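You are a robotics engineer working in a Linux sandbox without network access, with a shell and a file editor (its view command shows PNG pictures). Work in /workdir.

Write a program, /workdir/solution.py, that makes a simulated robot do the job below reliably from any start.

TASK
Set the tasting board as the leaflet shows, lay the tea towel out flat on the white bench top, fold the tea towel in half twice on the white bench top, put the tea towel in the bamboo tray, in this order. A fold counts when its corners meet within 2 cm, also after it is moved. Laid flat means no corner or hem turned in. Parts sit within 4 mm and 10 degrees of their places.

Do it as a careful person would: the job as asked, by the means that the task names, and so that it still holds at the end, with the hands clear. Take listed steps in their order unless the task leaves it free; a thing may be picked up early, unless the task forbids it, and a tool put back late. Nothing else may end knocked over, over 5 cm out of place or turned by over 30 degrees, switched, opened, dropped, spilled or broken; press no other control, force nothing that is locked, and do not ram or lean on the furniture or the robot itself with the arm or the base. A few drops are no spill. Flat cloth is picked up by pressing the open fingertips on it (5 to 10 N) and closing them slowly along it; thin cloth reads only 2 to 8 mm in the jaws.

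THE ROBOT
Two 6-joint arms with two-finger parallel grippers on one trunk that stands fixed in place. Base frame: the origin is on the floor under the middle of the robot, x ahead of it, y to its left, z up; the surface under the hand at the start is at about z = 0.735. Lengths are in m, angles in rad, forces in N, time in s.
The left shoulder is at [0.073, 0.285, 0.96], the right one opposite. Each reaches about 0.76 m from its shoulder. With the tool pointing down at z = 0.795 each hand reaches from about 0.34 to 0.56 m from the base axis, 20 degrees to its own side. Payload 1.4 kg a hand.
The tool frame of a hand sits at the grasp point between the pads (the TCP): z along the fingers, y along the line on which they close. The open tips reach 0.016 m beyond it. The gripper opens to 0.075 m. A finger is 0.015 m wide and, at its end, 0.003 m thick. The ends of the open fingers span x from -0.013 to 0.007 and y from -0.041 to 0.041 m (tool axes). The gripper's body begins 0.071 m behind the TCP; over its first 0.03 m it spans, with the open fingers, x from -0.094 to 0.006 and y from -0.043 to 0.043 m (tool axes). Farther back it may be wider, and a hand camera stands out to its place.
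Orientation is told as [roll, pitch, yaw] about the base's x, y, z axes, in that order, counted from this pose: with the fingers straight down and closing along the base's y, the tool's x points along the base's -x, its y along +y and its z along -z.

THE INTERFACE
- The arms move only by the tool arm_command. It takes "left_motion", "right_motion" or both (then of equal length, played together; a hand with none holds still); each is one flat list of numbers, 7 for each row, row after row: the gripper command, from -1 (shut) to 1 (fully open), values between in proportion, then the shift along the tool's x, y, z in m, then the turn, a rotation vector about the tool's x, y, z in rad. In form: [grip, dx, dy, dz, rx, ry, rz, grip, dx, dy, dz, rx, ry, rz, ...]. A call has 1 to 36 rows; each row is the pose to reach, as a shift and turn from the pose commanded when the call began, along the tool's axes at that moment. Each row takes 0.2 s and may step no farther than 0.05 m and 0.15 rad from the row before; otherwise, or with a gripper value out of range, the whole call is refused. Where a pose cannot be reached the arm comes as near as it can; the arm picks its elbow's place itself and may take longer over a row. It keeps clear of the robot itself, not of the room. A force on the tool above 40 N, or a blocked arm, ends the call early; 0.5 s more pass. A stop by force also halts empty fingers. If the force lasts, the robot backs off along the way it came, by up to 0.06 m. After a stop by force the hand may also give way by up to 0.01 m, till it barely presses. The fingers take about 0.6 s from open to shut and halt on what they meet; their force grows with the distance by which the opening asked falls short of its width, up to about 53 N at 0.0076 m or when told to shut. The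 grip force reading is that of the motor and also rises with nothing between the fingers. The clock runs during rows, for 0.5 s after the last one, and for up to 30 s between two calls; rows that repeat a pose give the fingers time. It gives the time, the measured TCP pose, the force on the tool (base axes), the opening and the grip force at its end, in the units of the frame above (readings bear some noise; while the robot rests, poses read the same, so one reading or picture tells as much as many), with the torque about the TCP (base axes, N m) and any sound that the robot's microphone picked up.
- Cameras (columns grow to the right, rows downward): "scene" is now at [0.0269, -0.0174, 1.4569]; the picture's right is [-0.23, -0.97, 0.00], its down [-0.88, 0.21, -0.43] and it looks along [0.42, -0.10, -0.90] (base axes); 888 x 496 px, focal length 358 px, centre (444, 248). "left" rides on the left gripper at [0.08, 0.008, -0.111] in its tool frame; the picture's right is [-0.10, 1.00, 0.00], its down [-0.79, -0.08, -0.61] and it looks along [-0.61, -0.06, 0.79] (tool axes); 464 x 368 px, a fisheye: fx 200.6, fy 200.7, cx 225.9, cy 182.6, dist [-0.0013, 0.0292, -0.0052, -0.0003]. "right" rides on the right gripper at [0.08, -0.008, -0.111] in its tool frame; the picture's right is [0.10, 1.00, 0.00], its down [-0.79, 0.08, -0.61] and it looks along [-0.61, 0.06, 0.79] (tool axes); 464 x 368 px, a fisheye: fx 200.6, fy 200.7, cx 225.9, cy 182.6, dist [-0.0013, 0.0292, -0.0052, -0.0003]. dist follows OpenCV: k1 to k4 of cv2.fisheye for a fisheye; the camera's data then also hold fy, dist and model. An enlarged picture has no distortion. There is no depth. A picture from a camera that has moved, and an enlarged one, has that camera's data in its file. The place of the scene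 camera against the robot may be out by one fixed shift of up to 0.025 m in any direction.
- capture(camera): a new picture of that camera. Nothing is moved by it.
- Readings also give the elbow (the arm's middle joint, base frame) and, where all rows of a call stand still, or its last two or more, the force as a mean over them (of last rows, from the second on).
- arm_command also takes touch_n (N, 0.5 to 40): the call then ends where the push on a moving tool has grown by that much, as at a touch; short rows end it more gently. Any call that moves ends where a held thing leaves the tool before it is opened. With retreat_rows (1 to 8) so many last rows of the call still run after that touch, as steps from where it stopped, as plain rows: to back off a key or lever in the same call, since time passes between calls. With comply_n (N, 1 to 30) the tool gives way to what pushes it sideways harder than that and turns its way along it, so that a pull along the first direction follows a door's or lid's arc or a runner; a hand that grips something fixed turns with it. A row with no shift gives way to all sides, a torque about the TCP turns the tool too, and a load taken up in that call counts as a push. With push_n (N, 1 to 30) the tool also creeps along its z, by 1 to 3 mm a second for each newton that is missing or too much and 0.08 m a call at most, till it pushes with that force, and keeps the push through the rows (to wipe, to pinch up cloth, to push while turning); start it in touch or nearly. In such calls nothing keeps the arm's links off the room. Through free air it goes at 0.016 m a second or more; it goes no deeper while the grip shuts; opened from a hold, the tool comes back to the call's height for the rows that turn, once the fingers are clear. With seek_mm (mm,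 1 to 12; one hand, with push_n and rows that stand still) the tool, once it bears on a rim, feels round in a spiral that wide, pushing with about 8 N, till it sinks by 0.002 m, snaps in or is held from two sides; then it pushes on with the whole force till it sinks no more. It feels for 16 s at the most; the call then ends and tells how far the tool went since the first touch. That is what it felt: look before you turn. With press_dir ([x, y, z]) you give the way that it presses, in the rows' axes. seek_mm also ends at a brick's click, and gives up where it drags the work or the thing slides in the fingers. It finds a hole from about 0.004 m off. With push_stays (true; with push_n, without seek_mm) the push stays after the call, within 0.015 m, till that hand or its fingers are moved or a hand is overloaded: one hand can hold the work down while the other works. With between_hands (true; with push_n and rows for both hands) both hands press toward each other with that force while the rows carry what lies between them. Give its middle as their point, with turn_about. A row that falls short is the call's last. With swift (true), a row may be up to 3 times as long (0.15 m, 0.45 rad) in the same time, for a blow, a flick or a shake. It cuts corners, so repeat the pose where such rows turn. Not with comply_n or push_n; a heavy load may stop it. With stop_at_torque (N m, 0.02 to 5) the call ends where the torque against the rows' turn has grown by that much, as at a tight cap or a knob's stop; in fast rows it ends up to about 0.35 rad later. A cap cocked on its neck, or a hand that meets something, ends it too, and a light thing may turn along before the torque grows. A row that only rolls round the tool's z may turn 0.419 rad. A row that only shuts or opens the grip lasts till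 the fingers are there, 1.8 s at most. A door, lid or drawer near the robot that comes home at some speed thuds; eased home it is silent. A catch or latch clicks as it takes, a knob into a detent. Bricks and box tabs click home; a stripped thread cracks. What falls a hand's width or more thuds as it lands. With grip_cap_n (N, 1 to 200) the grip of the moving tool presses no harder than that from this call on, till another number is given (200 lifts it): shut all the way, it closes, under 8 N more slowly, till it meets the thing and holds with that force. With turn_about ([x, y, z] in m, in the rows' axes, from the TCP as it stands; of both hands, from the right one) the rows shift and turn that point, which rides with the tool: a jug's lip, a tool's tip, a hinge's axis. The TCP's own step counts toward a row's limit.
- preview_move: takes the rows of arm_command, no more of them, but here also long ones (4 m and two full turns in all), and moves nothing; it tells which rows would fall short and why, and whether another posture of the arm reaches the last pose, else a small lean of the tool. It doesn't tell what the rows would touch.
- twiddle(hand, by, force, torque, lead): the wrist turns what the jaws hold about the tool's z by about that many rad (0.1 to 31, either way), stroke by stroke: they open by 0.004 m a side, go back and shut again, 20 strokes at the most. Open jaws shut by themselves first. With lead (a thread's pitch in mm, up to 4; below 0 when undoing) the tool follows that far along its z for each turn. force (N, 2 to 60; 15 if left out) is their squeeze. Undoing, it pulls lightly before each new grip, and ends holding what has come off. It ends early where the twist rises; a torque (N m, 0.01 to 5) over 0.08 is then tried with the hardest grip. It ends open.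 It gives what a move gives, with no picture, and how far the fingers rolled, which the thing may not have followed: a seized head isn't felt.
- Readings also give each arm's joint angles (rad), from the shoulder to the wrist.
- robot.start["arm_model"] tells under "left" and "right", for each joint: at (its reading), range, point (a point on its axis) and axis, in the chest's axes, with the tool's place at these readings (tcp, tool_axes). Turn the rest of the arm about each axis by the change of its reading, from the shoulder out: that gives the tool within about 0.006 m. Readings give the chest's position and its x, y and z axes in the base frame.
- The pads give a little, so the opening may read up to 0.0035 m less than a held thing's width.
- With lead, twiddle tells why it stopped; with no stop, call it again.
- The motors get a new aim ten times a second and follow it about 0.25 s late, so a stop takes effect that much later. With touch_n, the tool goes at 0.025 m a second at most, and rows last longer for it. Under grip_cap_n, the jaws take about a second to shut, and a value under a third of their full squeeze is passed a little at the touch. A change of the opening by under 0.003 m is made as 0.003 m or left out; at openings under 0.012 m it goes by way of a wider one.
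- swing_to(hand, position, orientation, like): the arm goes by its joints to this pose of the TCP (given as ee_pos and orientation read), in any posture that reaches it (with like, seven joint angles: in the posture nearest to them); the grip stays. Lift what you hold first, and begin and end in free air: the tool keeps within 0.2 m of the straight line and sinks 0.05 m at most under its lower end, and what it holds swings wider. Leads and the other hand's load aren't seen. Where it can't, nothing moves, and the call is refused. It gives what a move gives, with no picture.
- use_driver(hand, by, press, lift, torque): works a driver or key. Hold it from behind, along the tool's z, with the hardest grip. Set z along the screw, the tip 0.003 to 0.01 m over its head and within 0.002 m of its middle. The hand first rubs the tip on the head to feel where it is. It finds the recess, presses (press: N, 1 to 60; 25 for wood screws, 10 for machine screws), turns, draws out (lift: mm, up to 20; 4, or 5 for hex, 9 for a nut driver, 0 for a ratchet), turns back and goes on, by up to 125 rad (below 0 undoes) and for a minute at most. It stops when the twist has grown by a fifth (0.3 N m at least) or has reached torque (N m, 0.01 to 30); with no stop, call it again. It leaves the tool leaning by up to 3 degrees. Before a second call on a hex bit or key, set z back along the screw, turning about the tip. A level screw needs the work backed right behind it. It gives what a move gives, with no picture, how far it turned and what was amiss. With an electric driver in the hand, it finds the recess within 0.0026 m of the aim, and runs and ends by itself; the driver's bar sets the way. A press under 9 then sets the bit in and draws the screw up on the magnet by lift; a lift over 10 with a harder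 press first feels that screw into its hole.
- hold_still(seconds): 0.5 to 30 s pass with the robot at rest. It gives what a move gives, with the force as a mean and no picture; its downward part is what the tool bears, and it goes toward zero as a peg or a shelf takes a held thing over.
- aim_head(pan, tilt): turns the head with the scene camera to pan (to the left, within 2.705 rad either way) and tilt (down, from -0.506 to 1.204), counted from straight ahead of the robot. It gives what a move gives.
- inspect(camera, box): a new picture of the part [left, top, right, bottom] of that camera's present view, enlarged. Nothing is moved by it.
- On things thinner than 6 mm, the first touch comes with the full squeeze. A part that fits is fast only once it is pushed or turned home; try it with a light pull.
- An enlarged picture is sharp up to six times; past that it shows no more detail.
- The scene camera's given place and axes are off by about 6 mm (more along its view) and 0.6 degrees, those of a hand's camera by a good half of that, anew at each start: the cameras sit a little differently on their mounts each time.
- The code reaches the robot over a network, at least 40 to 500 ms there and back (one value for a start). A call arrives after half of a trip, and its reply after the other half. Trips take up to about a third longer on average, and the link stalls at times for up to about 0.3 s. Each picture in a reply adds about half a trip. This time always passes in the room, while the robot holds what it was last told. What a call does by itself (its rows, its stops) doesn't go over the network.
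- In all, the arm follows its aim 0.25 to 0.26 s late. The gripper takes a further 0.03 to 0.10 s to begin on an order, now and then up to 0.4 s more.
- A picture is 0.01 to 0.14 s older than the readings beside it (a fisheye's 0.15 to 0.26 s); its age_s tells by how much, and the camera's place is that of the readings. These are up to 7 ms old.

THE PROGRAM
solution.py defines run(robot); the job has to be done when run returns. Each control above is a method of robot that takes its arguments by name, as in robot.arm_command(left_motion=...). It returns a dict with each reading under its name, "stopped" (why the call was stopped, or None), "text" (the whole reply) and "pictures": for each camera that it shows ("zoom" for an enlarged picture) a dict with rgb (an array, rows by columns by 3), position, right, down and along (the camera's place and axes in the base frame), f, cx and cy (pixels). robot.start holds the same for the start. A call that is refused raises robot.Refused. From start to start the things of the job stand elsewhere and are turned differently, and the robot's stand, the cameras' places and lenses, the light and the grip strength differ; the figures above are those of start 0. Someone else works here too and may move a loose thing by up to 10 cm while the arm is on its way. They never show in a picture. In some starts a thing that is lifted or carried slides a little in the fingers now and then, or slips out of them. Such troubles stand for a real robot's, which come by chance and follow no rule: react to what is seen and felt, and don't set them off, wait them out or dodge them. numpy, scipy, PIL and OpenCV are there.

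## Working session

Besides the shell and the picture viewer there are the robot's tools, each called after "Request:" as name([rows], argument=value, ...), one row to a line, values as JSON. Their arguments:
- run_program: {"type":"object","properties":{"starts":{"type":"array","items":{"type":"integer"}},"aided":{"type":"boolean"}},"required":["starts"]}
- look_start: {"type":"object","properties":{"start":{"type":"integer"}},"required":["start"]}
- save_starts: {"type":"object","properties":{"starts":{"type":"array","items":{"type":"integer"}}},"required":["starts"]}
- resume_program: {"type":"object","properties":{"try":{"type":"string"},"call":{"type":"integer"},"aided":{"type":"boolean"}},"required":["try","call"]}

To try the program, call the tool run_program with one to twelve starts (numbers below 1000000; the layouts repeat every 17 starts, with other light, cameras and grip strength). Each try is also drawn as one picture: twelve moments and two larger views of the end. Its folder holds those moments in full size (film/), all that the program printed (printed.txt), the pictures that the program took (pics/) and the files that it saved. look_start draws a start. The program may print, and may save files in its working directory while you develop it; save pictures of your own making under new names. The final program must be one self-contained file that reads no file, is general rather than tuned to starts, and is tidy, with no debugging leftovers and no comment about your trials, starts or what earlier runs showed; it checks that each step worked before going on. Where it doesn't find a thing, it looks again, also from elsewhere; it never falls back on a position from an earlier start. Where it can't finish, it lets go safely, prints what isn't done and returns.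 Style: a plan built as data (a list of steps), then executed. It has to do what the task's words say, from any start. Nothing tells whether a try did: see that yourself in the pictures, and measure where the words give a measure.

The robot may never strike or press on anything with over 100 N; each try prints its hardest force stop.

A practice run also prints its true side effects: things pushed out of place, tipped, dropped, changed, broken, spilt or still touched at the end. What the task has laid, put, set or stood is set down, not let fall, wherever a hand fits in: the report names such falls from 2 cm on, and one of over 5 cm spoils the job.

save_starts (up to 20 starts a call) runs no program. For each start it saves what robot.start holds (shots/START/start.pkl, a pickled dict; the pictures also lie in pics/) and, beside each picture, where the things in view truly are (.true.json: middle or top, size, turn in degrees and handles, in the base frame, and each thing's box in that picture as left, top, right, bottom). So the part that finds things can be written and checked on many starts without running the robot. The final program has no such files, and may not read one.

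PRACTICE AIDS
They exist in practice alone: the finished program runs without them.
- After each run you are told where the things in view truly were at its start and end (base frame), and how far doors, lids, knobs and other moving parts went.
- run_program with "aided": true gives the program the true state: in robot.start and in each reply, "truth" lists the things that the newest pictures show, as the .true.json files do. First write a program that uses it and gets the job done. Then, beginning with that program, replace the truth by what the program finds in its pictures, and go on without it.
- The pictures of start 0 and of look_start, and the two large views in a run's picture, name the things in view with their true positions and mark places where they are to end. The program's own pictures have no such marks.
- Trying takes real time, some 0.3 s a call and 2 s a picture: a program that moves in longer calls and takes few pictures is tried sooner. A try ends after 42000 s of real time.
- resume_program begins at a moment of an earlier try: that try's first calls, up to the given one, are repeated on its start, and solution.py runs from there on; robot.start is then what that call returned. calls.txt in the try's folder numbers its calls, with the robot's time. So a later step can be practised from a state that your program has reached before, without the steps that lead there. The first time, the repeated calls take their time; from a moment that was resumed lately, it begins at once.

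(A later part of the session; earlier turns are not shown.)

```bash
cd /workdir; cat src/k_folds.py src/d_space.py
```

```text
# ---------------------------------------------------------------- folding the towel and putting it away

TILT = 0.8  # how far the fingers point back as they lay a crease down

# How a fold is made: the layers that it starts from, the pinch's opening, force and leeway, how far the hems hang over
# the bench, and how high the fingertips end.
Fold = namedtuple("Fold", "layers opening force within clear end")
FIRST_FOLD, SECOND_FOLD = Fold(1, 0.043, 7.0, 0.002, 0.035, 0.005), Fold(2, 0.071, 10.0, 0.003, 0.035, 0.007)

# Where the held towel is to be: the place of the fingertips' middle, its turn since it was taken, and the fingers' tilt.
Stage = namedtuple("Stage", "point turn tilt")


def middle_of(pinches):
    return np.mean([each.nip.spot for each in pinches.values()], 0)


def held_poses(job, room, pinches, stage):
    """By hand, the strain and the pose at a stage."""
    spin, middle = rot(UP * stage.turn), middle_of(pinches)
    return {hand: holding_at(job, room, hand, stage.point + spin @ at(each.nip.spot - middle, 0), rot(stage.tilt) @ spin @ each.tool.R)
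            for hand, each in pinches.items()}


def move_held(job, pinches, stages, pace=0.02, turn=0.11):
    room = Room(job.blocks(tray_open=True))
    poses = [held_poses(job, room, pinches, stage) for stage in stages]
    haul(job, {hand: [each[hand][1] for each in poses] for hand in pinches}, pace=pace, turn=turn)


def laying_stages(fold, goal, way, turn):
    """The stages that trail the doubled towel down, going this way, till the fingertips are at the goal."""
    length, tilt = (TOWEL_SIDE - fold.opening) / 2, TILT * np.cross(UP, way)
    steps = ((0.2, length + fold.clear, 0.0), (0.1, length + fold.clear - 0.07, 0.3), (0.062, 0.05, 0.75),
             (0.03, fold.end + 0.012, 1.0), (0.015, fold.end + 0.002, 1.0), (0.0, fold.end, 1.0))
    return [Stage(at(goal - back * way[:2], BENCH_Z + rise), turn, share * tilt) for back, rise, share in steps]


def choose_lay(job, fold, pinches, width, way, turn, goals):
    """The stages for the goal, among these with their costs, that has most room for the towel and suits the arms best."""
    solid, room, best = Room(job.blocks()), Room(job.blocks(tray_open=True)), (np.inf, None)

    def crowding(goal):
        corners = np.array([goal + ahead * way[:2] + side * width / 2 * across(way)
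                            for ahead, side in ((0.025, -1), (0.025, 1), (-0.2, 1), (-0.2, -1))])
        border = lifted(border_of(corners), BENCH_Z)
        return 30 * (max(0.035 - solid.distance(border).min(), 0) + max(0.03 + beyond_edge(job.bench, BENCH_HALF, border).max(), 0))

    for cost, goal in sorted(((cost + crowding(goal), goal) for cost, goal in goals), key=lambda option: option[0]):
        if cost >= best[0]:
            break
        stages = laying_stages(fold, goal, way, turn)
        checks = ((stages[0], 0.3), (stages[-1], 1.0), (stages[-1]._replace(point=stages[-1].point + 0.04 * way), 0.5))
        for stage, weight in checks:
            strains, poses = zip(*held_poses(job, room, pinches, stage).values())
            cost += weight * sum(strains) + 40 * max(0.015 - arms_gap(dict(zip(pinches, poses)), HOLDING_BALLS), 0)
        best = min(best, (cost, stages), key=lambda option: option[0])
    dbg("lay plan", best[0], best[1][-1].point, way, turn)
    return best[1]


def fold_by_crease(job, cloth, fold, pinches, stages, way):
    """Lifts the towel by the line of its crease, so that the halves hang together, and trails them down."""
    first, level = stages[0], np.zeros(3)
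    start, top = at(middle_of(pinches), BENCH_Z), at(middle_of(pinches), first.point[2])
    pinch(job, cloth, pinches, fold.force, fold.within, fold.layers)
    move_held(job, pinches, [Stage(start + share * (top - start), 0.0, level) for share in (0.3, 0.65, 1.0)])
    dbg("TRUE", "hung", [job.hand_view(hand) and 0 for hand in pinches])
    move_held(job, pinches, [Stage(top + share * (first.point - top), share * first.turn, level) for share in (0.33, 0.66, 1.0)])
    job.rig.grip(pinches, 0.0, rows=5)
    dbg("TRUE", "ready")
    move_held(job, pinches, stages[1:], [SWEEP, 0.035, 0.02, 0.012, 0.012], 0.25)
    dbg("TRUE", "laid", [job.rig.pose(h).R[:, 2].round(2).tolist() for h in pinches])
    slip_out(job, pinches, [0.045 * way + 0.006 * UP], 0.01 + 0.002 * fold.layers)
    job.folds.append(way[:2])


def crease_nips(fold, ends, line):
    return {hand: [Nip(end, across(line), fold.opening)] for hand, end in zip(("right", "left"), ends)}


def fold_across(job, cloth, fold, middle, line, insets):
    """Folds the towel along a line through a point, from right to left, and lays it down with the crease toward the robot.

    The hands pinch so far inside the outline."""
    ends = [cloth.edge_toward(middle, side * line) - side * inset * line for side, inset in zip((-1, 1), insets)]
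    pinches, way = checked_pinches(job, crease_nips(fold, ends, line)), -job.place.R[:, 0]
    if not pinches:
        return False
    dbg("crease pinches", *[(h, p.nip.spot.round(3).tolist(), p.tool.R[:, 2].round(2).tolist(), round(tool_yaw(p.tool), 2), round(p.ease, 2)) for h, p in pinches.items()])
    goals = [(3 * norm(np.subtract(offset, [-0.02, 0])), job.place([*offset, 0])[:2])
             for offset in itertools.product(np.arange(-0.06, 0.03, 0.015), np.arange(-0.04, 0.07, 0.02))]
    turn = wrap(bearing(way) - bearing(across(line)))
    fold_by_crease(job, cloth, fold, pinches, choose_lay(job, fold, pinches, TOWEL_SIDE / fold.layers, way, turn, goals), way)
    return True


def fold_once(job):
    cloth = look_at_towel(job)
    square = cloth.square(job.place.yaw)
    if not lies_flat(cloth.gaps(square), 0.006):
        raise Undone("the towel doesn't lie flat")
    ends = middles_of(square)[[0, 2]]
    line = unit(ends[1] - ends[0])
    if not fold_across(job, cloth, FIRST_FOLD._replace(**V["f1"]), ends.mean(0), line, (0.009, 0.009)):
        slide_towel(job, cloth, 1, [(wrap(job.place.yaw + np.pi / 2 - bearing(line)), job.place.p[:2])])
        raise Trouble("the towel had to be moved within reach")


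def look_at_folded(job):
    """Checks that the towel lies as the folds should have left it.

    Gives the towel, its outline's corners, the number of the side that is the last crease, and the way out across that."""
    cloth = look_at_towel(job, 2 * len(job.folds))
    quad = cloth.quad()
    crease = np.argmax(-np.array([across(side) for side in unit(np.roll(quad, -1, 0) - quad)]) @ job.folds[-1])
    job.folds[-1] = -across(unit(quad[crease - 3] - quad[crease]))
    sides = np.roll(sides_of(quad), -crease)
    wanted = TOWEL_SIDE * np.array([1.0, 0.5, 1.0, 0.5] if len(job.folds) == 1 else [0.5] * 4)
    dbg("FOLDED", len(job.folds), sides, sides_of(cloth.box()), cloth.misses(np.roll(quad, -crease, 0)), cloth.area / TOWEL_SIDE ** 2)
    if np.abs(sides - wanted).max() > V["neat"]:
        raise Undone("the corners of the folded towel don't meet")
    return cloth, quad, crease, job.folds[-1]


def turn_lengthwise(job):
    """Slides the doubled towel to where both hands can take its middle, with an end toward the robot."""
    cloth, _, _, out = look_at_folded(job)

    def ease(spot):
        offset, angle = spot
        middle, line = job.place([*offset, 0])[:2], heading(job.place.yaw + np.pi / 2 + angle)
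        ends = middle + np.outer([-1, 1], (TOWEL_SIDE / 4 - 0.017) * line)
        return ease_of(plan_pinches(job, crease_nips(SECOND_FOLD, ends, line))) - 2 * norm(offset) - 0.3 * abs(angle)

    offset, angle = max(itertools.product(itertools.product((-0.025, 0.0, 0.025), (-0.03, 0.0, 0.03)), (-0.3, 0.0, 0.3)), key=ease)
    turns = wrap(job.place.yaw + angle + np.array([-0.5, 0.5]) * np.pi - bearing(out))
    dbg("lengthwise", offset, angle)
    slide_towel(job, cloth, 2, [(turn, job.place([*offset, 0])[:2]) for turn in turns if abs(turn) < 2.2])


def fold_again(job):
    cloth, quad, _, out = look_at_folded(job)
    side = np.sign(out @ job.place.R[:2, 1])
    insets = V["insets"][::-1] if side > 0 else V["insets"]
    if abs(out @ job.place.R[:2, 0]) > 0.55 or not fold_across(job, cloth, SECOND_FOLD._replace(**V["f2"]), quad.mean(0), side * out, insets):
        turn_lengthwise(job)
        raise Trouble("the towel had to be moved within reach")


def into_tray(job):
    """The way along one of the tray's sides that leads from the towel's place into it."""
    ways = heading(job.tray.yaw + np.arange(4) * np.pi / 2)
    return ways[np.argmax(ways @ (job.tray.p - job.place.p)[:2])]


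def turn_to_tray(job):
    """Slides the folded towel in front of the tray, with its last crease toward it."""
    cloth, _, _, out = look_at_folded(job)
    way = into_tray(job)
    slide_towel(job, cloth, 4, [(wrap(bearing(way) - bearing(out)), job.tray.p[:2] - (TRAY_HALF[0] + 0.12 + TOWEL_SIDE / 4) * way)])


def scoop(job, cloth, pinches, out):
    """Slides the lower finger of a tilted hand in under the folded towel's crease, and shuts the other one on it."""
    rig, opening = job.rig, 0.03
    (hand, each), = pinches.items()
    start = Stage(at(each.nip.spot + 0.045 * out[:2], BENCH_Z + 0.001), 0.0, TILT * np.cross(UP, out))
    shut = held_poses(job, Room(job.blocks(tray_open=True)), pinches, start)[hand][1]
    wide = shut.shifted(upper_side(shut) * opening / 2)
    job.come_to({hand: wide.shifted(0.04 * UP)}, opening)
    for height in (0.02, 0.008):
        sight_cloth(job, hand, cloth, each.nip.spot, 0.2, [0.007, 0.007, 0.003])
        rig.settle(hand, wide.shifted(height * UP))
    rig.settle(hand, wide.shifted(-0.004 * UP), sink=True, press=4.0)
    dbg("TRUE", "down", (rig.pose(hand).p - wide.p) * 1e3, rig.state[hand + "_contact_force"])
    rig.offset[hand] = rig.offset[hand] + (wide.p[2] - rig.pose(hand).p[2]) * UP
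    for forward in (0.0, 0.02, V["under"]):
        push_on(rig, {hand: [wide.shifted(V["hover"] * UP - forward * out)]}, pace=0.006)
        dbg("TRUE", "round", (rig.pose(hand).p - wide.p) * 1e3, rig.state[hand + "_contact_force"])
    dbg("view", job.hand_view(hand) and 0)
    now = rig.pose(hand)
    push_on(rig, {hand: [now.shifted(-upper_side(now) * opening / 2)]}, opening=0.0, pace=0.003)
    rig.grip([hand], 0.0, rows=2, grip_cap_n=200)
    dbg("TRUE", "shut")
    if rig.width(hand) < 0.35 * LAYER:
        raise Trouble("the fingers didn't get round the folded towel")


def put_in_tray(job):
    """Takes the folded towel by its last crease and draws it low over the rim into the tray."""
    cloth, quad, crease, out = look_at_folded(job)
    way, out, edge = at(into_tray(job), 0), at(out, 0), middles_of(quad)[crease]
    pinches = plan_pinches(job, {"left": [Nip(edge - 0.028 * out[:2], out[:2], 0.03)]}) if way @ out > 0.8 else None
    if not pinches:
        turn_to_tray(job)
        raise Trouble("the towel had to be moved within reach")
    scoop(job, cloth, pinches, out)
    now, turn, tilt = tips_of(job.rig.pose("left")), wrap(bearing(way) - bearing(out)), TILT * np.cross(UP, way)
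    aside = (now[:2] - cloth.box().mean(0)) @ across(out)
    goal = at(job.tray.p[:2] + (TOWEL_SIDE / 4 - 0.005) * way[:2] + aside * across(way), TRAY_FLOOR_Z + 0.007)
    rim = at(goal - 0.185 * way, BENCH_Z + V["over"])
    move_held(job, pinches, [Stage(now + (rim - now) * [0.4, 0.4, 0.7], turn / 2, rot(-UP * turn / 2) @ tilt),
                             Stage(rim, turn, tilt), Stage(rim + 0.11 * way, turn, tilt),
                             Stage(goal - 0.02 * way + 0.018 * UP, turn, 0.8 * tilt), Stage(goal, turn, 0.6 * tilt)], 0.012)
    dbg("TRUE", "laid")
    slip_out(job, pinches, [0.012 * way + 0.012 * UP, 0.025 * way + 0.04 * UP], 0.014)


def check_tray(job):
    cloth, _, _, out = look_at_folded(job)
    dbg("TRAY", job.tray.inverse()(lifted(cloth.box(), 0))[:, :2].round(3).tolist())
    if beyond_edge(job.tray, TRAY_HALF, lifted(cloth.line, BENCH_Z)).max() > -0.005:
        slide_towel(job, cloth, 8, [(wrap(4 * (job.tray.yaw - bearing(out))) / 4, job.tray.p[:2])])
        raise Trouble("the towel had to be moved off the tray's rim")
# ---------------------------------------------------------------- room for the hands

# An upright block from the bench to its top, with its corners rounded by a radius that adds to its size.
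Block = namedtuple("Block", "pose half radius top")
ROBOT_BLOCKS = [Block(upright([-0.04, 0, 0]), np.array([0.2, 0.425]), 0.0, 0.85),
                *(Block(upright(shoulder(hand)), np.zeros(2), 0.08, 1.05) for hand in SIDES)]


def hand_balls(opening):
    """Balls (x, y, z, radius) in the tool's axes that stand for the fingers, the gripper and its camera."""
    balls = [(x, side * (opening / 2 + 0.002 + 0.06 * back), TIP - 0.003 - back, 0.003 + 0.06 * back)
             for side in (-1, 1) for back in (0.0, 0.01, 0.02, 0.032, 0.044, 0.056)
             for x in np.linspace(0.003, -0.005 - back, 2 + int(back / 0.012))]
    balls += [(x, side * (opening / 2 + 0.004), -0.047, 0.009) for side in (-1, 1) for x in (-0.072, -0.087)]
    balls += [(x, y, -0.085, 0.016) for x in (-0.08, -0.044, -0.008) for y in (-0.03, 0.0, 0.03)]
    balls += [(-0.044, 0, -0.125, 0.04), (-0.044, 0, -0.175, 0.05), (0.08, 0, -0.111, 0.018), (0.035, 0, -0.135, 0.012)]
    return np.array(balls)


def robot_mask(rig, view):
    """The part of a picture that the robot's base, arms and hands take up."""
    cube = np.array(list(itertools.product((-1, 1), repeat=3)))
    clouds = [cube * [0.165, 0.43, 0.05] + [0, 0, 0.8]]
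    for hand in SIDES:
        tool, joints, _ = arm_at(hand, joints_for(hand, rig.reading(hand)))
        links = [*joints[1:5], tool([-0.044, 0, -0.09])]
        clouds += [np.concatenate([a + 0.045 * cube, b + 0.045 * cube]) for a, b in zip(links, links[1:])]
        clouds += [tool(ball[:3] + ball[3] * cube) for ball in hand_balls(rig.width(hand))]
    return view.covered(clouds, 2)


class Room:
    """Blocks to keep clear of."""

    def __init__(self, blocks):
        self.blocks = list(blocks)
        self.middles = np.array([block.pose.p[:2] for block in self.blocks]).reshape(-1, 1, 2)
        self.axes = np.array([block.pose.R[:2, :2] for block in self.blocks]).reshape(-1, 2, 2)
        self.halves = np.array([block.half for block in self.blocks]).reshape(-1, 1, 2)
        self.radii, self.tops = np.array([block[2:] for block in self.blocks]).reshape(-1, 2).T[..., None]

    def distance(self, points):
        outside = np.abs((points[:, :2] - self.middles) @ self.axes) - self.halves
        beside = norm(np.maximum(outside, 0)) + np.minimum(outside.max(-1), 0) - self.radii
        return np.maximum(beside, points[:, 2] - self.tops).min(0, initial=1.0)

    def gap(self, tool, balls):
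        """The least distance of balls that ride on the tool."""
        return (self.distance(tool(balls[:, :3])) - balls[:, 3]).min()


def arms_gap(poses, balls):
    """How much room to spare the two hands, and the forearms behind them, leave each other in these poses."""
    gaps = []
    for cloud, margin in ((balls, 0.02), (HULL, 0.014)):
        left, right = (poses[hand](cloud[:, :3]) for hand in SIDES)
        gaps.append((norm(left[:, None] - right) - cloud[:, 3:] - cloud[:, 3]).min() - margin)
    left, right = (np.linspace(*arm_at(hand, joints_for(hand, poses[hand]))[1][[2, 4]], 7) for hand in SIDES)
    return min(*gaps, norm(left[:, None] - right).min() - 0.13)


def facing_out(hand, point):
    """The heading from a shoulder to a point."""
    return bearing(np.asarray(point)[:2] - shoulder(hand)[:2])


def tool_yaw(pose):
    return wrap(bearing(pose.R[:, 1]) - np.pi / 2)


def drawn_in(rig, hand, pose, least=0.2):
    """The pose, brought toward the shoulder, or else away from the robot, as far as it takes for the arm to reach it."""
    out = at(heading(facing_out(hand, pose.p)), 0)
    shifts = [*np.outer(np.arange(0, 0.2, 0.005), -out), *np.outer(np.arange(0.01, 0.1, 0.01), [1, 0, 0]),
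              *np.outer(np.arange(0.02, 0.2, 0.02), out)]
    return next((pose.shifted(by) for by in shifts if rig.slack(hand, pose.shifted(by)) > least), pose)


def way_round(rig, hand, a, b):
    """Poses from a to b round the shoulder, with the wrist turning the way that it can."""
    ends = []
    for pose in (a, b):
        out = facing_out(hand, pose.p)
        ends.append([out, norm((pose.p - shoulder(hand))[:2]), wrap(tool_yaw(pose) - out), pose.p[2]])
    ends = np.array(ends)
    tilts = [Pose(np.zeros(3), rot(-UP * tool_yaw(pose)) @ pose.R) for pose in (a, b)]
    count = max(2, math.ceil(norm(b.p - a.p) / 0.028), math.ceil(norm(rotvec(a.R.T @ b.R)) / 0.1),
                math.ceil(abs(ends[1, 2] - ends[0, 2]) / 0.2))
    way = []
    for share in np.arange(1, count) / count:
        out, radius, turn, z = ends[0] + share * (ends[1] - ends[0])
        place = at(shoulder(hand)[:2] + radius * heading(out), z)
        way.append(drawn_in(rig, hand, Pose(place, rot(UP * (out + turn)) @ tilts[0].toward(tilts[1], share).R), 0.05))
    return way + [b]


def way_over(rig, hand, b, balls, room, spare=0.014):
    """The lowest way that rises from where the hand is, keeps clear of the room and ends straight over b."""
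    a = rig.pose(hand)
    for z in np.arange(max(a.p[2], b.p[2]), max(a.p[2], b.p[2]) + 0.2, 0.005):
        up, over = (drawn_in(rig, hand, pose.at_height(z), 0.02) for pose in (a, b))
        way = way_round(rig, hand, up, over)
        ends = min(room.gap(up, balls), room.gap(over, balls), spare)
        if ends > 0.4 * spare and all(room.gap(pose, balls) >= ends - 0.001 for pose in way):
            break
    return [up, *way]
```

```bash
cd /workdir; cat src/f_world.py src/c_view.py
```

```text
# ---------------------------------------------------------------- what is where

BRISK = {"pace": 0.044, "turn": 0.135}
OPEN_HAND = hand_balls(0.05)


def parked(hand):
    return Pose(np.array([0.06, 0.56 * SIDES[hand], 0.97]), tool_axes(1.5 * SIDES[hand]))


def part_blocks(part):
    pose, kind = upright(part.pose.p, part.pose.yaw), part.kind
    base = pose.p[2]
    if kind is LID:
        return [Block(pose, np.zeros(2), kind.radius, base + 0.013), Block(pose, np.zeros(2), 0.007, base + kind.height)]
    blocks = [Block(pose, np.zeros(2), kind.radius, base + kind.height)]
    if kind is POT:
        blocks.append(Block(pose, np.array([0.048, 0.0]), 0.005, base + 0.045))
    return blocks


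class Job:
    """The robot and what is known of the bench."""

    def __init__(self, robot):
        self.rig = Rig(robot)
        self.bench = self.board = self.leaflet = self.tray = None
        self.placed = {}  # by seat name: the part's pose in the board's axes
        self.loose, self.cloth_blocks = [], []
        self.held = {}  # by hand: the part in it, posed in the tool's axes
        self.tuned = set()  # the hands whose cameras have been set against their fingers
        self.sighted = set()  # the hands that have been set right by the board or the tray
        self.failed = []  # ways of taking hold that came to nothing
        self.place = None  # where the towel is laid out; x points away from the robot
        self.folds = []  # for each fold, the way from the loose edges to its crease
        self.chance = np.random.default_rng(0)

    def blocks(self, without=None, tray_open=False):
        blocks = [*ROBOT_BLOCKS, Block(self.board, BOARD_HALF, 0.0, BOARD_Z)]
        if self.leaflet:
            blocks.append(self.leaflet)
        if self.tray and tray_open:
            wall = upright([TRAY_HALF[0] - 0.004, 0, 0])
            blocks += [Block(self.tray @ upright([0, 0, 0], side * np.pi / 2) @ wall, np.array([0.004, TRAY_HALF[1]]), 0.0,
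                             TRAY_RIM_Z) for side in range(4)]
        elif self.tray:
            blocks.append(Block(self.tray, TRAY_HALF, 0.0, TRAY_RIM_Z))
        return blocks + [block for part in self.on_board() + self.loose if part is not without
                         for block in part_blocks(part)]

    def on_board(self):
        return [Part(seat.kind, self.board @ self.placed[seat.name]) for seat in SEATS if seat.name in self.placed]

    def in_open(self, point, margin):
        """Whether a point is on the bench, and neither on nor behind the leaflet."""
        behind = self.leaflet and beyond_edge(self.leaflet.pose @ upright([0.3, 0, 0]),
                                              self.leaflet.half + [0.31, 0.1], point) < 0
        return beyond_edge(self.bench, BENCH_HALF, point) < -margin and not behind

    def over(self, hand, pose, z, least=0.05):
        """A pose at a height over another, drawn in till it is in reach and clear of the leaflet."""
        pose = drawn_in(self.rig, hand, pose.at_height(z), least)
        for _ in range(24 if self.leaflet else 0):
            if Room([self.leaflet]).gap(pose, OPEN_HAND) > 0.02:
                break
            pose = pose.shifted(-0.005 * at(heading(facing_out(hand, pose.p)), 0))
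        return pose

    def round_to(self, hand, a, b):
        """The way of an empty hand between two poses well over the bench."""
        return [self.over(hand, pose, pose.p[2], 0.0) for pose in way_round(self.rig, hand, a, b)]

    def rising(self, hand):
        """The way that lifts an empty hand well over the things on the bench."""
        pose = self.rig.pose(hand)
        return [self.over(hand, pose, z) for z in (0.83, 0.9) if z > pose.p[2] + 0.015] or [pose]

    def park(self, wanted=SIDES):
        """Takes the arms out of the scene camera's view."""
        rig = self.rig
        hands = [hand for hand in wanted if norm(rig.pose(hand).p - parked(hand).p) > 0.05]
        for hand in [hand for hand in hands if not rig.elbow_up(hand)]:
            rig.swing(hand, parked(hand))
            hands.remove(hand)
        ways = {hand: self.rising(hand) for hand in hands}
        if ways:
            rig.move({hand: way + self.round_to(hand, way[-1], parked(hand)) for hand, way in ways.items()}, **BRISK)
        for hand in [hand for hand in wanted if hand in rig.unsure]:
            rig.swing(hand, parked(hand))

    def way_to(self, hand, pose):
        """The way of an empty hand to well over a pose."""
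        up = self.rising(hand)
        return up + self.round_to(hand, up[-1], self.over(hand, pose, max(pose.p[2], 0.9), 0.3))

    def parted(self, poses):
        """Poses of the hands, moved aside toward their shoulders as far as it takes for them to rise and turn freely."""
        balls, room = hand_balls(0.04), Room(self.blocks())
        for _ in range(15 if len(poses) > 1 else 0):
            if arms_gap(poses, balls) > 0.06:
                break
            steps = {hand: pose.shifted(0.01 * at(unit((shoulder(hand) - pose.p)[:2] + [0.25, 0]), 0))
                     for hand, pose in poses.items()}
            poses = {hand: step if room.gap(step, balls) > 0.015 and self.rig.slack(hand, step) > 0.02 else poses[hand]
                     for hand, step in steps.items()}
        return poses

    def come_to(self, goals, opening):
        """Brings empty hands down to poses from above."""
        rig, aside = self.rig, self.parted(goals)
        rig.move({hand: self.way_to(hand, pose) for hand, pose in aside.items()}, opening, **BRISK)
        rig.move({hand: [self.over(hand, pose, max(pose.p[2], 0.84), 0.02), pose] + [goals[hand]] * (aside is not goals)
                  for hand, pose in aside.items()})

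    def survey(self):
        """Looks the bench over with the arms out of the way; gives the picture."""
        rig = self.rig
        self.park()
        view = rig.look("scene")
        if self.tray is None:
            tray, score = find_tray(view, WORK_MIDDLE, 0.75, [])
            self.tray = levelled(tray, BENCH_Z) if score > 0.75 else None
        board, close = board_in_scene(rig, view, self.tray)
        if self.board is None:
            rig.shift_camera("scene", [view, close], UP * (BOARD_Z - board.p[2]))
            board = board.at_height(BOARD_Z)
            self.bench = find_bench(view, robot_mask(rig, view))
            self.placed = {seat.name: seat.place for seat in seats_filled(close, board)}
        else:
            board = Pose(close.on_level(close.project(board.p), BOARD_Z), board.R)
        self.board = levelled(board, BOARD_Z)
        self.leaflet = find_leaflet(view, self.bench, self.board) or self.leaflet
        others = [block for block in (Block(self.board, BOARD_HALF, 0.0, BOARD_Z), self.leaflet) if block]
        tray, score = find_tray(view, WORK_MIDDLE, 0.75, others)
        if score > 0.55:
            self.tray = levelled(tray, BENCH_Z)
        self.cloth_blocks = self.heap_blocks(view)
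        self.loose = self.loose_parts(view) if len(self.placed) < len(SEATS) else []
        dbg("survey", self.board.p, np.degrees(self.board.yaw), list(self.placed), *[(p.kind.name, p.pose.p.round(3).tolist()) for p in self.loose])
        return view

    def heap_blocks(self, view):
        """Posts that stand for the crumpled towel."""
        chart = Chart(WORK_MIDDLE, 0.6, 0.005, BENCH_Z + 0.01)
        cloth = (chart.draw(view, is_cloth(view)) > 0.5) & (beyond_edge(self.bench, BENCH_HALF, chart.points) < -0.02)
        depth = ndimage.distance_transform_edt(opened(cloth, 1))[::4, ::4] * chart.cell
        return [Block(upright(point), np.zeros(2), 0.011, BENCH_Z + min(0.02 + inset, 0.055))
                for point, inset in zip(chart.points[::4, ::4][depth > 0], depth[depth > 0])]

    def loose_parts(self, view):
        parts = []
        for kind in (POT, LID, CUP):
            for spot in spots_of(kind, view, WORK_MIDDLE, 0.75):
                taken = any(norm(spot - part.pose.p[:2]) < 0.033 for part in self.on_board() + parts)
                if taken or not self.in_open(spot, 0.005):
                    continue
                base = BOARD_Z - 0.002 if beyond_edge(self.board, BOARD_HALF, spot) < 0 else BENCH_Z
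                middle = view.on_level(view.project(at(spot, BENCH_Z + 0.7 * kind.height)), base + 0.7 * kind.height)
                close = self.rig.zoom("scene", view, middle + 0.065 * np.concatenate([np.eye(3), -np.eye(3)]))
                fit = fit_part(kind.edges, close, upright(at(middle, base)), [0.005, 0.005, 0.0005], 0.01)
                if fit.share > 0.5:
                    pose = spout_turn(close, fit.pose, np.arange(-3.1, 3.2, 0.1)) if kind is POT else fit.pose
                    parts.append(Part(kind, levelled(pose, base)))
                else:
                    dbg("not a", kind.name, spot, fit.share)
        return parts

    def hand_view(self, hand):
        """A picture by a hand's camera, whose place is set against the fingertips at the first chance."""
        rig = self.rig
        view = rig.look(hand)
        if hand not in self.tuned and hand not in self.held and rig.width(hand) > 0.03:
            tool = rig.pose(hand)
            fit = fit_pose([view], lambda eye, reach: finger_edges(rig.width(hand)), tool,
                           [0.004, 0.004, 0.004, 0, 0, 0], [0.006, 0.004, 0.002, 0.001])
            dbg("fingers", hand, tool.inverse()(fit.pose.p), fit.share)
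            if fit.share > 0.7:
                rig.shift_camera(hand, [view], tool.p - fit.pose.p)
                self.tuned.add(hand)
        return view

    def finger_mask(self, hand, view):
        tool = self.rig.pose(hand)
        return view.covered([tool(cloud) for cloud in finger_clouds(self.rig.width(hand))], 2).astype(np.float32)

    def sight_board(self, hand, view, parts=()):
        """Sets a hand right by the board as its camera sees it; True if the board is not where it was."""
        hidden = np.maximum(not_board(view), view.covered([part.pose(part.kind.body) for part in parts], 3))
        seen = sight_slab(view, self.board, BOARD_HALF, board_edges, hidden)
        moved = norm(seen.p - self.board.p) > 0.035 or abs(wrap(seen.yaw - self.board.yaw)) > 0.17
        if moved:
            self.board = levelled(seen, BOARD_Z)
        self.rig.register(hand, [view], seen, self.board)
        self.sighted.add(hand)
        return moved

    def sight_tray(self, hand, view):
        """Sets a hand right by the tray as its camera sees it."""
        rim = self.tray.at_height(TRAY_RIM_Z)
        seen = sight_slab(view, rim, TRAY_HALF, tray_edges, not_board(view))
        if norm(seen.p - rim.p) > 0.04:
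            raise Trouble("the tray isn't where it was")
        self.rig.register(hand, [view], seen, rim)
        self.sighted.add(hand)


def sight_slab(view, guess, half, edges, hidden):
    """The pose of the board or the tray in a picture by a hand's camera."""
    def fitted(start, reaches):
        return fit_pose([view], edges, start, [0.012, 0.012, 0.008, 0.04, 0.04, 0.08],
                        [*reaches, 0.006, 0.003, 0.002, 0.001], [hidden])

    fit = fitted(guess, [])
    if fit.share < 0.75:
        chart = Chart(guess.p, 0.27, 0.004, guess.p[2])
        rough, _ = find_slab(chart, wood_evidence(view, chart), half, guess.yaw + np.arange(-0.6, 0.61, 0.06))
        fit = max(fit, *(fitted(start, reaches) for start in (guess, rough) for reaches in ([0.012], [0.02, 0.012])),
                  key=lambda f: f.share)
    dbg("slab seen", (fit.pose.p - guess.p) * 1e3, np.degrees(rotvec(fit.pose.R @ guess.R.T)), fit.share)
    if fit.share < 0.5:
        raise Trouble("the hand's camera doesn't show the board or the tray clearly")
    return fit.pose
# ---------------------------------------------------------------- pictures

class View:
    """A picture with its camera's data and white-balanced colour measures."""

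    def __init__(self, picture, white=None, shift=(0, 0, 0)):
        self.rgb = np.asarray(picture["rgb"], np.float32)
        axes = np.array([picture["right"], picture["down"], picture["along"]], float).T
        self.pose = Pose(np.array(picture["position"], float) + axes @ shift, Rotation.from_matrix(axes).as_matrix())
        self.focal = np.array([picture["f"], picture.get("fy", picture["f"])])
        self.centre = np.array([picture["cx"], picture["cy"]]) - 0.5
        self.dist = picture.get("dist") if picture.get("model") == "fisheye" else None
        self.size = np.array(self.rgb.shape[1::-1])
        self.white = self.bench_colour() if white is None else white
        self.rgb /= self.white
        r, g, b = np.moveaxis(self.rgb, -1, 0)
        total = r + g + b + 0.08
        self.light = total / 3
        self.warm = (r - b) / total
        self.red = np.minimum(1.25 * (r + b) - 2.5 * g, 1.5 * (r - g)) / total
        self.green = (g - r) / total
        self.glaze = np.maximum(self.green, 0)
        off_hue = cv2.blur(g - b, (3, 3))
        self.teal = (g - r - np.maximum(3 * off_hue, -off_hue)) / total

    def bench_colour(self):
        """The colour of the bright, nearly grey part of the picture."""
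        px = cv2.blur(self.rgb, (3, 3))[::3, ::3].reshape(-1, 3)
        top, low = px.max(1), px.min(1)
        px = px[(low > 0.74 * top) & (top > 90) & (top < 250)]
        if len(px) < 50:
            return np.full(3, 200.0, np.float32)
        total = px.sum(1)
        level = np.percentile(total, 70)
        bright = px[total >= np.percentile(total, 40)]
        return (np.median(bright / bright.sum(1, keepdims=True), 0) * level).astype(np.float32)

    def project(self, points):
        c = (np.asarray(points, float) - self.pose.p) @ self.pose.R
        if self.dist is None:
            return self.centre + self.focal * c[..., :2] / np.maximum(c[..., 2:], 1e-3)
        r = np.maximum(norm(c[..., :2]), 1e-9)
        return self.centre + self.focal * c[..., :2] * (self.bend(np.arctan2(r, c[..., 2])) / r)[..., None]

    def bend(self, t):
        return t * (1 + sum(k * t ** (2 * i + 2) for i, k in enumerate(self.dist)))

    def rays(self, pixels):
        xy = (np.asarray(pixels, float) - self.centre) / self.focal
        if self.dist is not None:
            r = np.maximum(norm(xy), 1e-9)
            t = r
            for _ in range(6):
                t = t - (self.bend(t) - r) * 0.9
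            return lifted(xy * (np.sin(t) / r)[..., None], np.cos(t)) @ self.pose.R.T
        return unit(lifted(xy, 1.0)) @ self.pose.R.T

    def on_level(self, pixels, z):
        d = self.rays(pixels)
        return self.pose.p + d * ((z - self.pose.p[2]) / np.minimum(d[..., 2:], -1e-3))

    def shows(self, pixels, margin=2):
        inside = np.all((pixels >= margin) & (pixels <= self.size - 1 - margin), -1)
        if self.dist is not None:
            inside &= norm((pixels - self.centre) / self.focal) < 1.08
        return inside

    def covered(self, clouds, margin):
        """A mask of the picture's part that convex clouds of points take up, grown by a margin in pixels."""
        mask = np.zeros(self.light.shape, np.uint8)
        for cloud in clouds:
            uv = np.clip(self.project(cloud), -2000, 2000)
            cv2.fillConvexPoly(mask, cv2.convexHull(np.round(uv).astype(np.int32)), 1)
        return grown(mask, margin)

    def box_round(self, points):
        uv = self.project(points)
        low = np.clip(uv.min(0), 0, self.size - 12)
        return floats([*low, *np.clip(uv.max(0), low + 10, self.size)])


def sample(image, pixels):
    """Bilinear values of an image at an array of pixel places."""
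    uv = np.asarray(pixels, np.float32)
    flat = uv if uv.ndim == 3 else uv.reshape(1, -1, 2)
    values = cv2.remap(np.asarray(image, np.float32), flat, None, cv2.INTER_LINEAR, borderMode=cv2.BORDER_REPLICATE)
    return values.reshape(uv.shape[:-1] + image.shape[2:])


class Chart:
    """A square grid on a level plane, onto which pictures are drawn as seen from above."""

    def __init__(self, middle, half, cell, z=BENCH_Z):
        self.cell, self.z = cell, z
        self.origin = np.asarray(middle[:2], float) - half
        steps = np.arange(int(2 * half / cell) + 1)
        self.shape = (len(steps), len(steps))
        self.points = lifted(self.place(np.stack(np.meshgrid(steps, steps), -1)), z)

    def place(self, cells):
        return self.origin + self.cell * np.asarray(cells, float)

    def cells(self, points):
        return (np.asarray(points, float)[..., :2] - self.origin) / self.cell

    def draw(self, view, image):
        uv = view.project(self.points)
        values = sample(image, uv)
        values[~view.shows(uv, 0)] = 0
        return values

    def read(self, image, points):
        return sample(image, self.cells(points))


def blobs(mask, least):
    """The connected parts of a mask with at least so many cells, the largest first."""
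    count, labels, stats, _ = cv2.connectedComponentsWithStats(mask.astype(np.uint8), connectivity=4)
    order = sorted(range(1, count), key=lambda k: -stats[k, 4])
    return [labels == k for k in order if stats[k, 4] >= least]


def outline(mask):
    contours = cv2.findContours(mask.astype(np.uint8), cv2.RETR_EXTERNAL, cv2.CHAIN_APPROX_NONE)[0]
    return max(contours, key=cv2.contourArea)[:, 0].astype(float)


def disc(radius):
    return cv2.getStructuringElement(cv2.MORPH_ELLIPSE, (2 * int(radius) + 1,) * 2)


def opened(mask, radius):
    return cv2.morphologyEx(mask.astype(np.uint8), cv2.MORPH_OPEN, disc(radius)) > 0


def closed(mask, radius):
    return cv2.morphologyEx(mask.astype(np.uint8), cv2.MORPH_CLOSE, disc(radius)) > 0


def grown(mask, radius):
    return cv2.dilate(mask.astype(np.uint8), disc(radius)) > 0


def find_slab(chart, evidence, half, yaws, band=0.02):
    """The best level pose for a rectangle with evidence for it inside and against it all round, and its score."""
    reach = int((norm(half) + band) / chart.cell) + 1
    steps = np.arange(-reach, reach + 1) * chart.cell
    grid = np.stack(np.meshgrid(steps, steps), -1)
    found = []
    for yaw in yaws:
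        beyond = (np.abs(grid @ rot(UP * yaw)[:2, :2]) - half).max(-1)
        inside, around = beyond <= 0, (beyond > 0) & (beyond <= band)
        weights = inside / inside.sum() - around / max(around.sum(), 1)
        score = cv2.filter2D(evidence.astype(np.float32), -1, weights, borderType=cv2.BORDER_CONSTANT)
        _, best, _, cell = cv2.minMaxLoc(score)
        found.append((upright(at(chart.place(cell), chart.z), yaw), best / 2))
    return max(found, key=lambda f: f[1])


def round_spots(chart, mask, inner, outer, least):
    """The places where a mask fills a circle of the inner radius and leaves a band beyond the outer one free."""
    reach = int(outer / chart.cell) + 5
    steps = np.arange(-reach, reach + 1) * chart.cell
    radius = np.hypot(*np.meshgrid(steps, steps))
    inside, around = radius <= inner, (radius >= outer) & (radius <= steps[-1])
    score = cv2.filter2D(mask.astype(np.float32), -1, inside / inside.sum() - around / around.sum())
    score = cv2.GaussianBlur(score, (0, 0), 0.003 / chart.cell)
    spots = []
    while score.max() > least and len(spots) < 30:
        cell = cv2.minMaxLoc(score)[3]
        spots.append(chart.place(cell))
        cv2.circle(score, cell, int(1.5 * outer / chart.cell), 0, -1)
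    return spots


# A stretch of a thing's edges, in its own axes: points, their tangents, directions from inside to
# outside, the picture measure that falls across the edge, and the least fall that counts.
Edge = namedtuple("Edge", "points along outward measure fall")
Fit = namedtuple("Fit", "pose share")


def ring(radius, z, measure, fall, middle=(0.0, 0.0), count=48):
    angles = np.arange(count) * 2 * np.pi / count
    out = lifted(heading(angles), 0.0)
    return Edge(at(middle, z) + radius * out, np.cross(UP, out), out, measure, fall)


def silhouette(eye, cloud, measure, fall, count=64):
    """The outline of a convex cloud of points as seen from eye."""
    sight = unit(cloud.mean(0) - eye)
    side = unit(np.cross(sight, [0.0, 1.0, 0.001]))
    out = heading(np.arange(count) * 2 * np.pi / count) @ np.array([side, np.cross(sight, side)])
    rays = (cloud - eye) / ((cloud - eye) @ sight)[:, None]
    return Edge(cloud[(rays @ out.T).argmax(0)], np.cross(sight, out), out, measure, fall)


def part_of(edge, keep):
    return Edge(edge.points[keep], edge.along[keep], edge.outward[keep], edge.measure, edge.fall)


def find_edge(view, pose, edge, reach, hidden):
    """Looks across an edge for its place in the picture: (points, pixel normals, pixels, number in view)."""
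    points = pose(edge.points)
    uv = view.project(points)
    tangent = view.project(points + 1e-4 * edge.along @ pose.R.T) - uv
    normal = unit(tangent[:, ::-1] * [1, -1])
    outward = view.project(points + 1e-4 * edge.outward @ pose.R.T) - uv
    normal *= np.where(np.sum(normal * outward, 1) < 0, -1, 1)[:, None]
    scale = view.focal[0] / norm(pose.p - view.pose.p)
    span = max(reach * scale, 2.0)
    pace = max(0.5, span / 24)
    blur = max(0.8, span / 10, 0.00016 * scale) / pace
    pad = int(3 * blur) + 1
    offsets = np.arange(-int(span / pace) - pad, int(span / pace) + pad + 1) * pace
    lines = uv[:, None] + offsets[None, :, None] * normal[:, None]
    image = getattr(view, edge.measure.lstrip("-")) * (-1 if edge.measure[0] == "-" else 1)
    profile = sum(sample(image, lines + side * unit(tangent)[:, None]) for side in (-1.2, 0, 1.2)) / 3
    fall = -ndimage.gaussian_filter1d(profile, blur, axis=1, order=1) * blur * 2.5
    usable = view.shows(lines)
    if hidden is not None:
        usable &= sample(hidden, lines) < 0.01
    usable = ndimage.minimum_filter1d(usable, 2 * pad - 1, axis=1)
    peak = (fall >= np.roll(fall, 1, 1)) & (fall > np.roll(fall, -1, 1)) & usable & (np.abs(offsets) <= span)
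    score = np.where(peak & (fall > edge.fall), fall * (1 - 0.5 * (offsets / span) ** 2), 0)
    rows = np.flatnonzero(score.max(1) > 0)
    k = score.argmax(1)[rows]
    before, best, after = fall[rows, k - 1], fall[rows, k], fall[rows, k + 1]
    offset = offsets[k] + pace * 0.5 * (before - after) / np.minimum(before - 2 * best + after, -1e-9)
    in_view = usable[:, len(offsets) // 2].sum()
    return edge.points[rows], normal[rows], uv[rows] + offset[:, None] * normal[rows], in_view


def fit_pose(views, edges_of, guess, slack, reaches, hidden=None, near=0.0005):
    """Moves a thing's pose till its edges lie on those in the pictures.

    slack: how far the guess may be out (shift along, then turn about the base's axes).
    reaches: how far to look for the edges in each round. share: the part of them that came near."""
    slack = np.maximum(np.asarray(slack, float), 1e-7)
    hidden = hidden or [None] * len(views)
    x, share = np.zeros(6), 0.0

    def moved(x):
        return Pose(guess.p + x[:3], rot(x[3:]) @ guess.R)

    for reach in reaches:
        pose = moved(x)
        found = [(view, *find_edge(view, pose, edge, reach, mask))
                 for view, mask in zip(views, hidden) for edge in edges_of(pose.inverse()(view.pose.p), reach)]
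        if sum(len(f[1]) for f in found) < 10:
            return Fit(pose, 0.0)

        def misses(x):
            pose = moved(x)
            return np.concatenate([np.sum((view.project(pose(points)) - pixels) * normals, 1)
                                   * norm(pose(points) - view.pose.p) / view.focal[0]
                                   for view, points, normals, pixels, _ in found])

        noise = max(0.00012, reach / 12)
        for width in (4, 2, 1, 1):
            miss = misses(x)
            slope = np.stack([(misses(x + 1e-5 * e) - miss) / 1e-5 for e in np.eye(6)], 1)
            weight = 0.2 / (1 + (miss / (2 * width * noise)) ** 2) ** 2 / noise ** 2
            x = x - np.linalg.solve(slope.T @ (slope * weight[:, None]) + np.diag(slack ** -2),
                                    slope.T @ (weight * miss) + x / slack ** 2)
        close = max(near, 0.7 * norm(guess.p - views[0].pose.p) / views[0].focal[0])
        share = np.sum(np.abs(misses(x)) < close) / max(sum(f[4] for f in found), 20)
    return Fit(moved(x), min(share, 1.0))
```

```bash
cd /workdir/dev; cat rr.py; cat seq.py; cat hook.py; python3 rr.py 037 2>&1 | cut -c1-150 | head -150
```

```text
import pickle,sys,glob,re,numpy as np
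def rounds(run):
    M=pickle.load(open(run+'/marks.pkl','rb')); L=open(run+'/dbg.txt').read().splitlines()
    lays=[(int(l.split()[0]),l.split()[3],l.split()[4]) for l in L if ' LAY ' in l]
    out=[]
    for i,(n,act,ins) in enumerate(lays):
        n1=lays[i+1][0] if i+1<len(lays) else 10**6
        before=[m for m in M if m['tag']=='look' and m['n']<=n][-1]
        ms=[m for m in M if n<m['n']<=n1]; after=next((m for m in ms if m['tag']=='look'),None)
        if after: ms=[m for m in ms if m['n']<=after['n']]
        g={}
        for m in ms: g.setdefault(m['tag'],m)
        err=[l.split(':',1)[1].strip()[:30] for l in L if ' PRINT lay the' in l and n<int(l.split()[0])<=(after['n'] if after else n1)]
        out.append(dict(n=n,act=act,ins=ins,before=before,after=after,g=g,err=err))
    return out
def tips(t):
    p,R=t; return p+R@[0.0065*np.clip(-4*R[2,0],-1,1),0,0.016]
if __name__=='__main__':
  for run in sys.argv[1:]:
    print('==',run)
    for r in rounds('/workdir/runs/'+run):
        g=r['g']; s=''
        if 'pressed' in g:
            m=g['pressed']; ids=[]
            for h in('left','right'):
                p,R=m['tools'][h]; t=tips((p,R)); w=m['w'][h]; F=[t+R[:,1]*w/2,t-R[:,1]*w/2]
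                d=np.array([[np.linalg.norm((f-c)[:2]) for c in m['C']] for f in F]).min(0); k=d.argmin(); ids.append(k)
                s+=f" {h[0]}:c{k}@{d[k]*1e3:3.0f} ln{np.arccos(-R[2,2]):.1f}"
            s+=' adj' if (ids[0]-ids[1])%2 else ' dia' if ids[0]!=ids[1] else ' same'
        if 'shut' in g: s+=' w %.1f %.1f'%tuple(g['shut']['w'][h]*1e3 for h in('left','right'))
        if 'hung' in g: m=g['hung']; s+=' ap %.0f'%(1e3*np.linalg.norm(tips(m['tools']['left'])-tips(m['tools']['right'])))
        print(f"{r['n']:5d} {r['act'][:4]}{'H' if r['ins']!='0.011' else ' '} {r['before']['open']}->{r['after']['open'] if r['after'] else None}",s,*r['err'])
from t30 import *
# seq.py cols size RUN:n,n  or RUN (all 'gaps' looks): top-down with square
ims=[]
for a in sys.argv[3:]:
    run,*ns=a.split(':'); run=run if '*' in run else run+'*'; V=views(run); L=[l.split() for l in open(glob.glob(f'/workdir/runs/{run}')[0]+'/dbg.txt')]
    looks=[int(w[0]) for w in L if w[2:4]==['TRUE','look']]
    for k in ([min(looks,key=lambda k:abs(k-int(n))) for n in ns[0].split(',')] if ns else looks):
        t=towel_truth(V[k]); v=view_of(V[k]); c=cloth_of(v)
        ims.append(picture(v,c,None,[],f"{run.strip('*')[-3:]} {k} {t and t.get('lies_open')}",t and t['own_corners'],int(sys.argv[2])))
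mont(ims,'../pics/a.png',int(sys.argv[1]),1)
import time as _time, pickle as _pickle, traceback as _tb
np.set_printoptions(precision=3,suppress=True,linewidth=200)
_log=open('dbg.txt','w'); _S=dict(n=0,rig=None,t0=_time.time(),views=[])
def _towel():
    t=[x for x in _S.get('truth') or [] if x['name']=='tea towel' and 'own_corners' in x]; return t[0] if t else None
def dbg(*a):
    if a and isinstance(a[0],str) and a[0]=='TRUE':
        t=_towel(); r=_S['rig']
        if not t: return
        C=np.array(t['own_corners']); _S.setdefault('marks',[]).append(dict(n=_S['n'],tag=a[1],C=C,open=t.get('lies_open'),top=t['top_z'],tools={h:tuple(r.pose(h)) for h in SIDES},w={h:r.width(h) for h in SIDES}))
        a=a+(t.get('lies_open'),t['top_z'],(C*1000).round().astype(int).tolist(),*[(h[0],(tips_of(r.pose(h))*1000).round().astype(int).tolist(),round(r.width(h)*1000,1)) for h in SIDES if r.pose(h).p[0]>0.1])
    r=_S['rig']; t=r.state.get('clock',0) if r else 0
    print(f"{_S['n']:4d} {t:6.1f}",*[np.round(x,4) if isinstance(x,(float,np.ndarray,np.floating)) else x for x in a],file=_log,flush=True)
_call=Rig.call
def _c(self,tool,**k):
    _S['rig']=self; r=_call(self,tool,**k); _S['n']+=1
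    if tool=='arm_command':
        _S.setdefault('calls',[]).append(dict(n=_S['n'],k=k,aim={h:tuple(self.aim[h]) for h in SIDES},st={a:b for a,b in r.items() if a not in('pictures','truth')}))
        if r['stopped'] or 'out of reach' in r['text']: dbg('STOP',(r['stopped'] or '')[:80],*[(h[0],self.pose(h).p.round(3).tolist(),r[h+'_contact_force']) for h in SIDES],'gap %.3f'%arms_gap({h:self.reading(h) for h in SIDES},hand_balls(0.03)))
    if r.get('truth') is not None: _S['truth']=r['truth']
    return r
Rig.call=_c
_view=Rig.view
def _v(self,camera,picture,white=None):
    v=_view(self,camera,picture,white)
    _S['views'].append(dict(n=_S['n'],cam=camera,pic={k:(cv2.imencode('.png',x)[1] if k=='rgb' else x) for k,x in picture.items()},white=v.white,pose=tuple(v.pose),truth=_S.get('truth'),tools={h:tuple(self.pose(h)) for h in SIDES},state={k:x for k,x in self.state.items() if k not in('pictures','text','truth','arm_model')}))
    return v
Rig.view=_v
_print=print
def print(*a,**k):
    if 'file' not in k:
        dbg('PRINT',*a)
        if str(a[0]).startswith('lay the towel out flat:'): return
    _print(*a,**k)
_run=run
def run(robot):
    try: globals().get('main',_run)(robot)
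    except Exception:
        dbg(_tb.format_exc()); _print(_tb.format_exc()[-600:])
    finally:
        _pickle.dump(_S['views'],open('views.pkl','wb')); _pickle.dump(_S.get('marks',[]),open('marks.pkl','wb')); _pickle.dump(_S.get('calls',[]),open('calls.pkl','wb')); _print('real',int(_time.time()-_S['t0']),'clock',_S['rig'].state.get('clock'),'calls',_S['n'])
== 037
Traceback (most recent call last):
  File "/workdir/dev/rr.py", line 21, in <module>
    for r in rounds('/workdir/runs/'+run):
             ~~~~~~^^^^^^^^^^^^^^^^^^^^^^
  File "/workdir/dev/rr.py", line 3, in rounds
    M=pickle.load(open(run+'/marks.pkl','rb')); L=open(run+'/dbg.txt').read().splitlines()
                  ~~~~^^^^^^^^^^^^^^^^^^^^^^^
FileNotFoundError: [Errno 2] No such file or directory: '/workdir/runs/037/marks.pkl'
```

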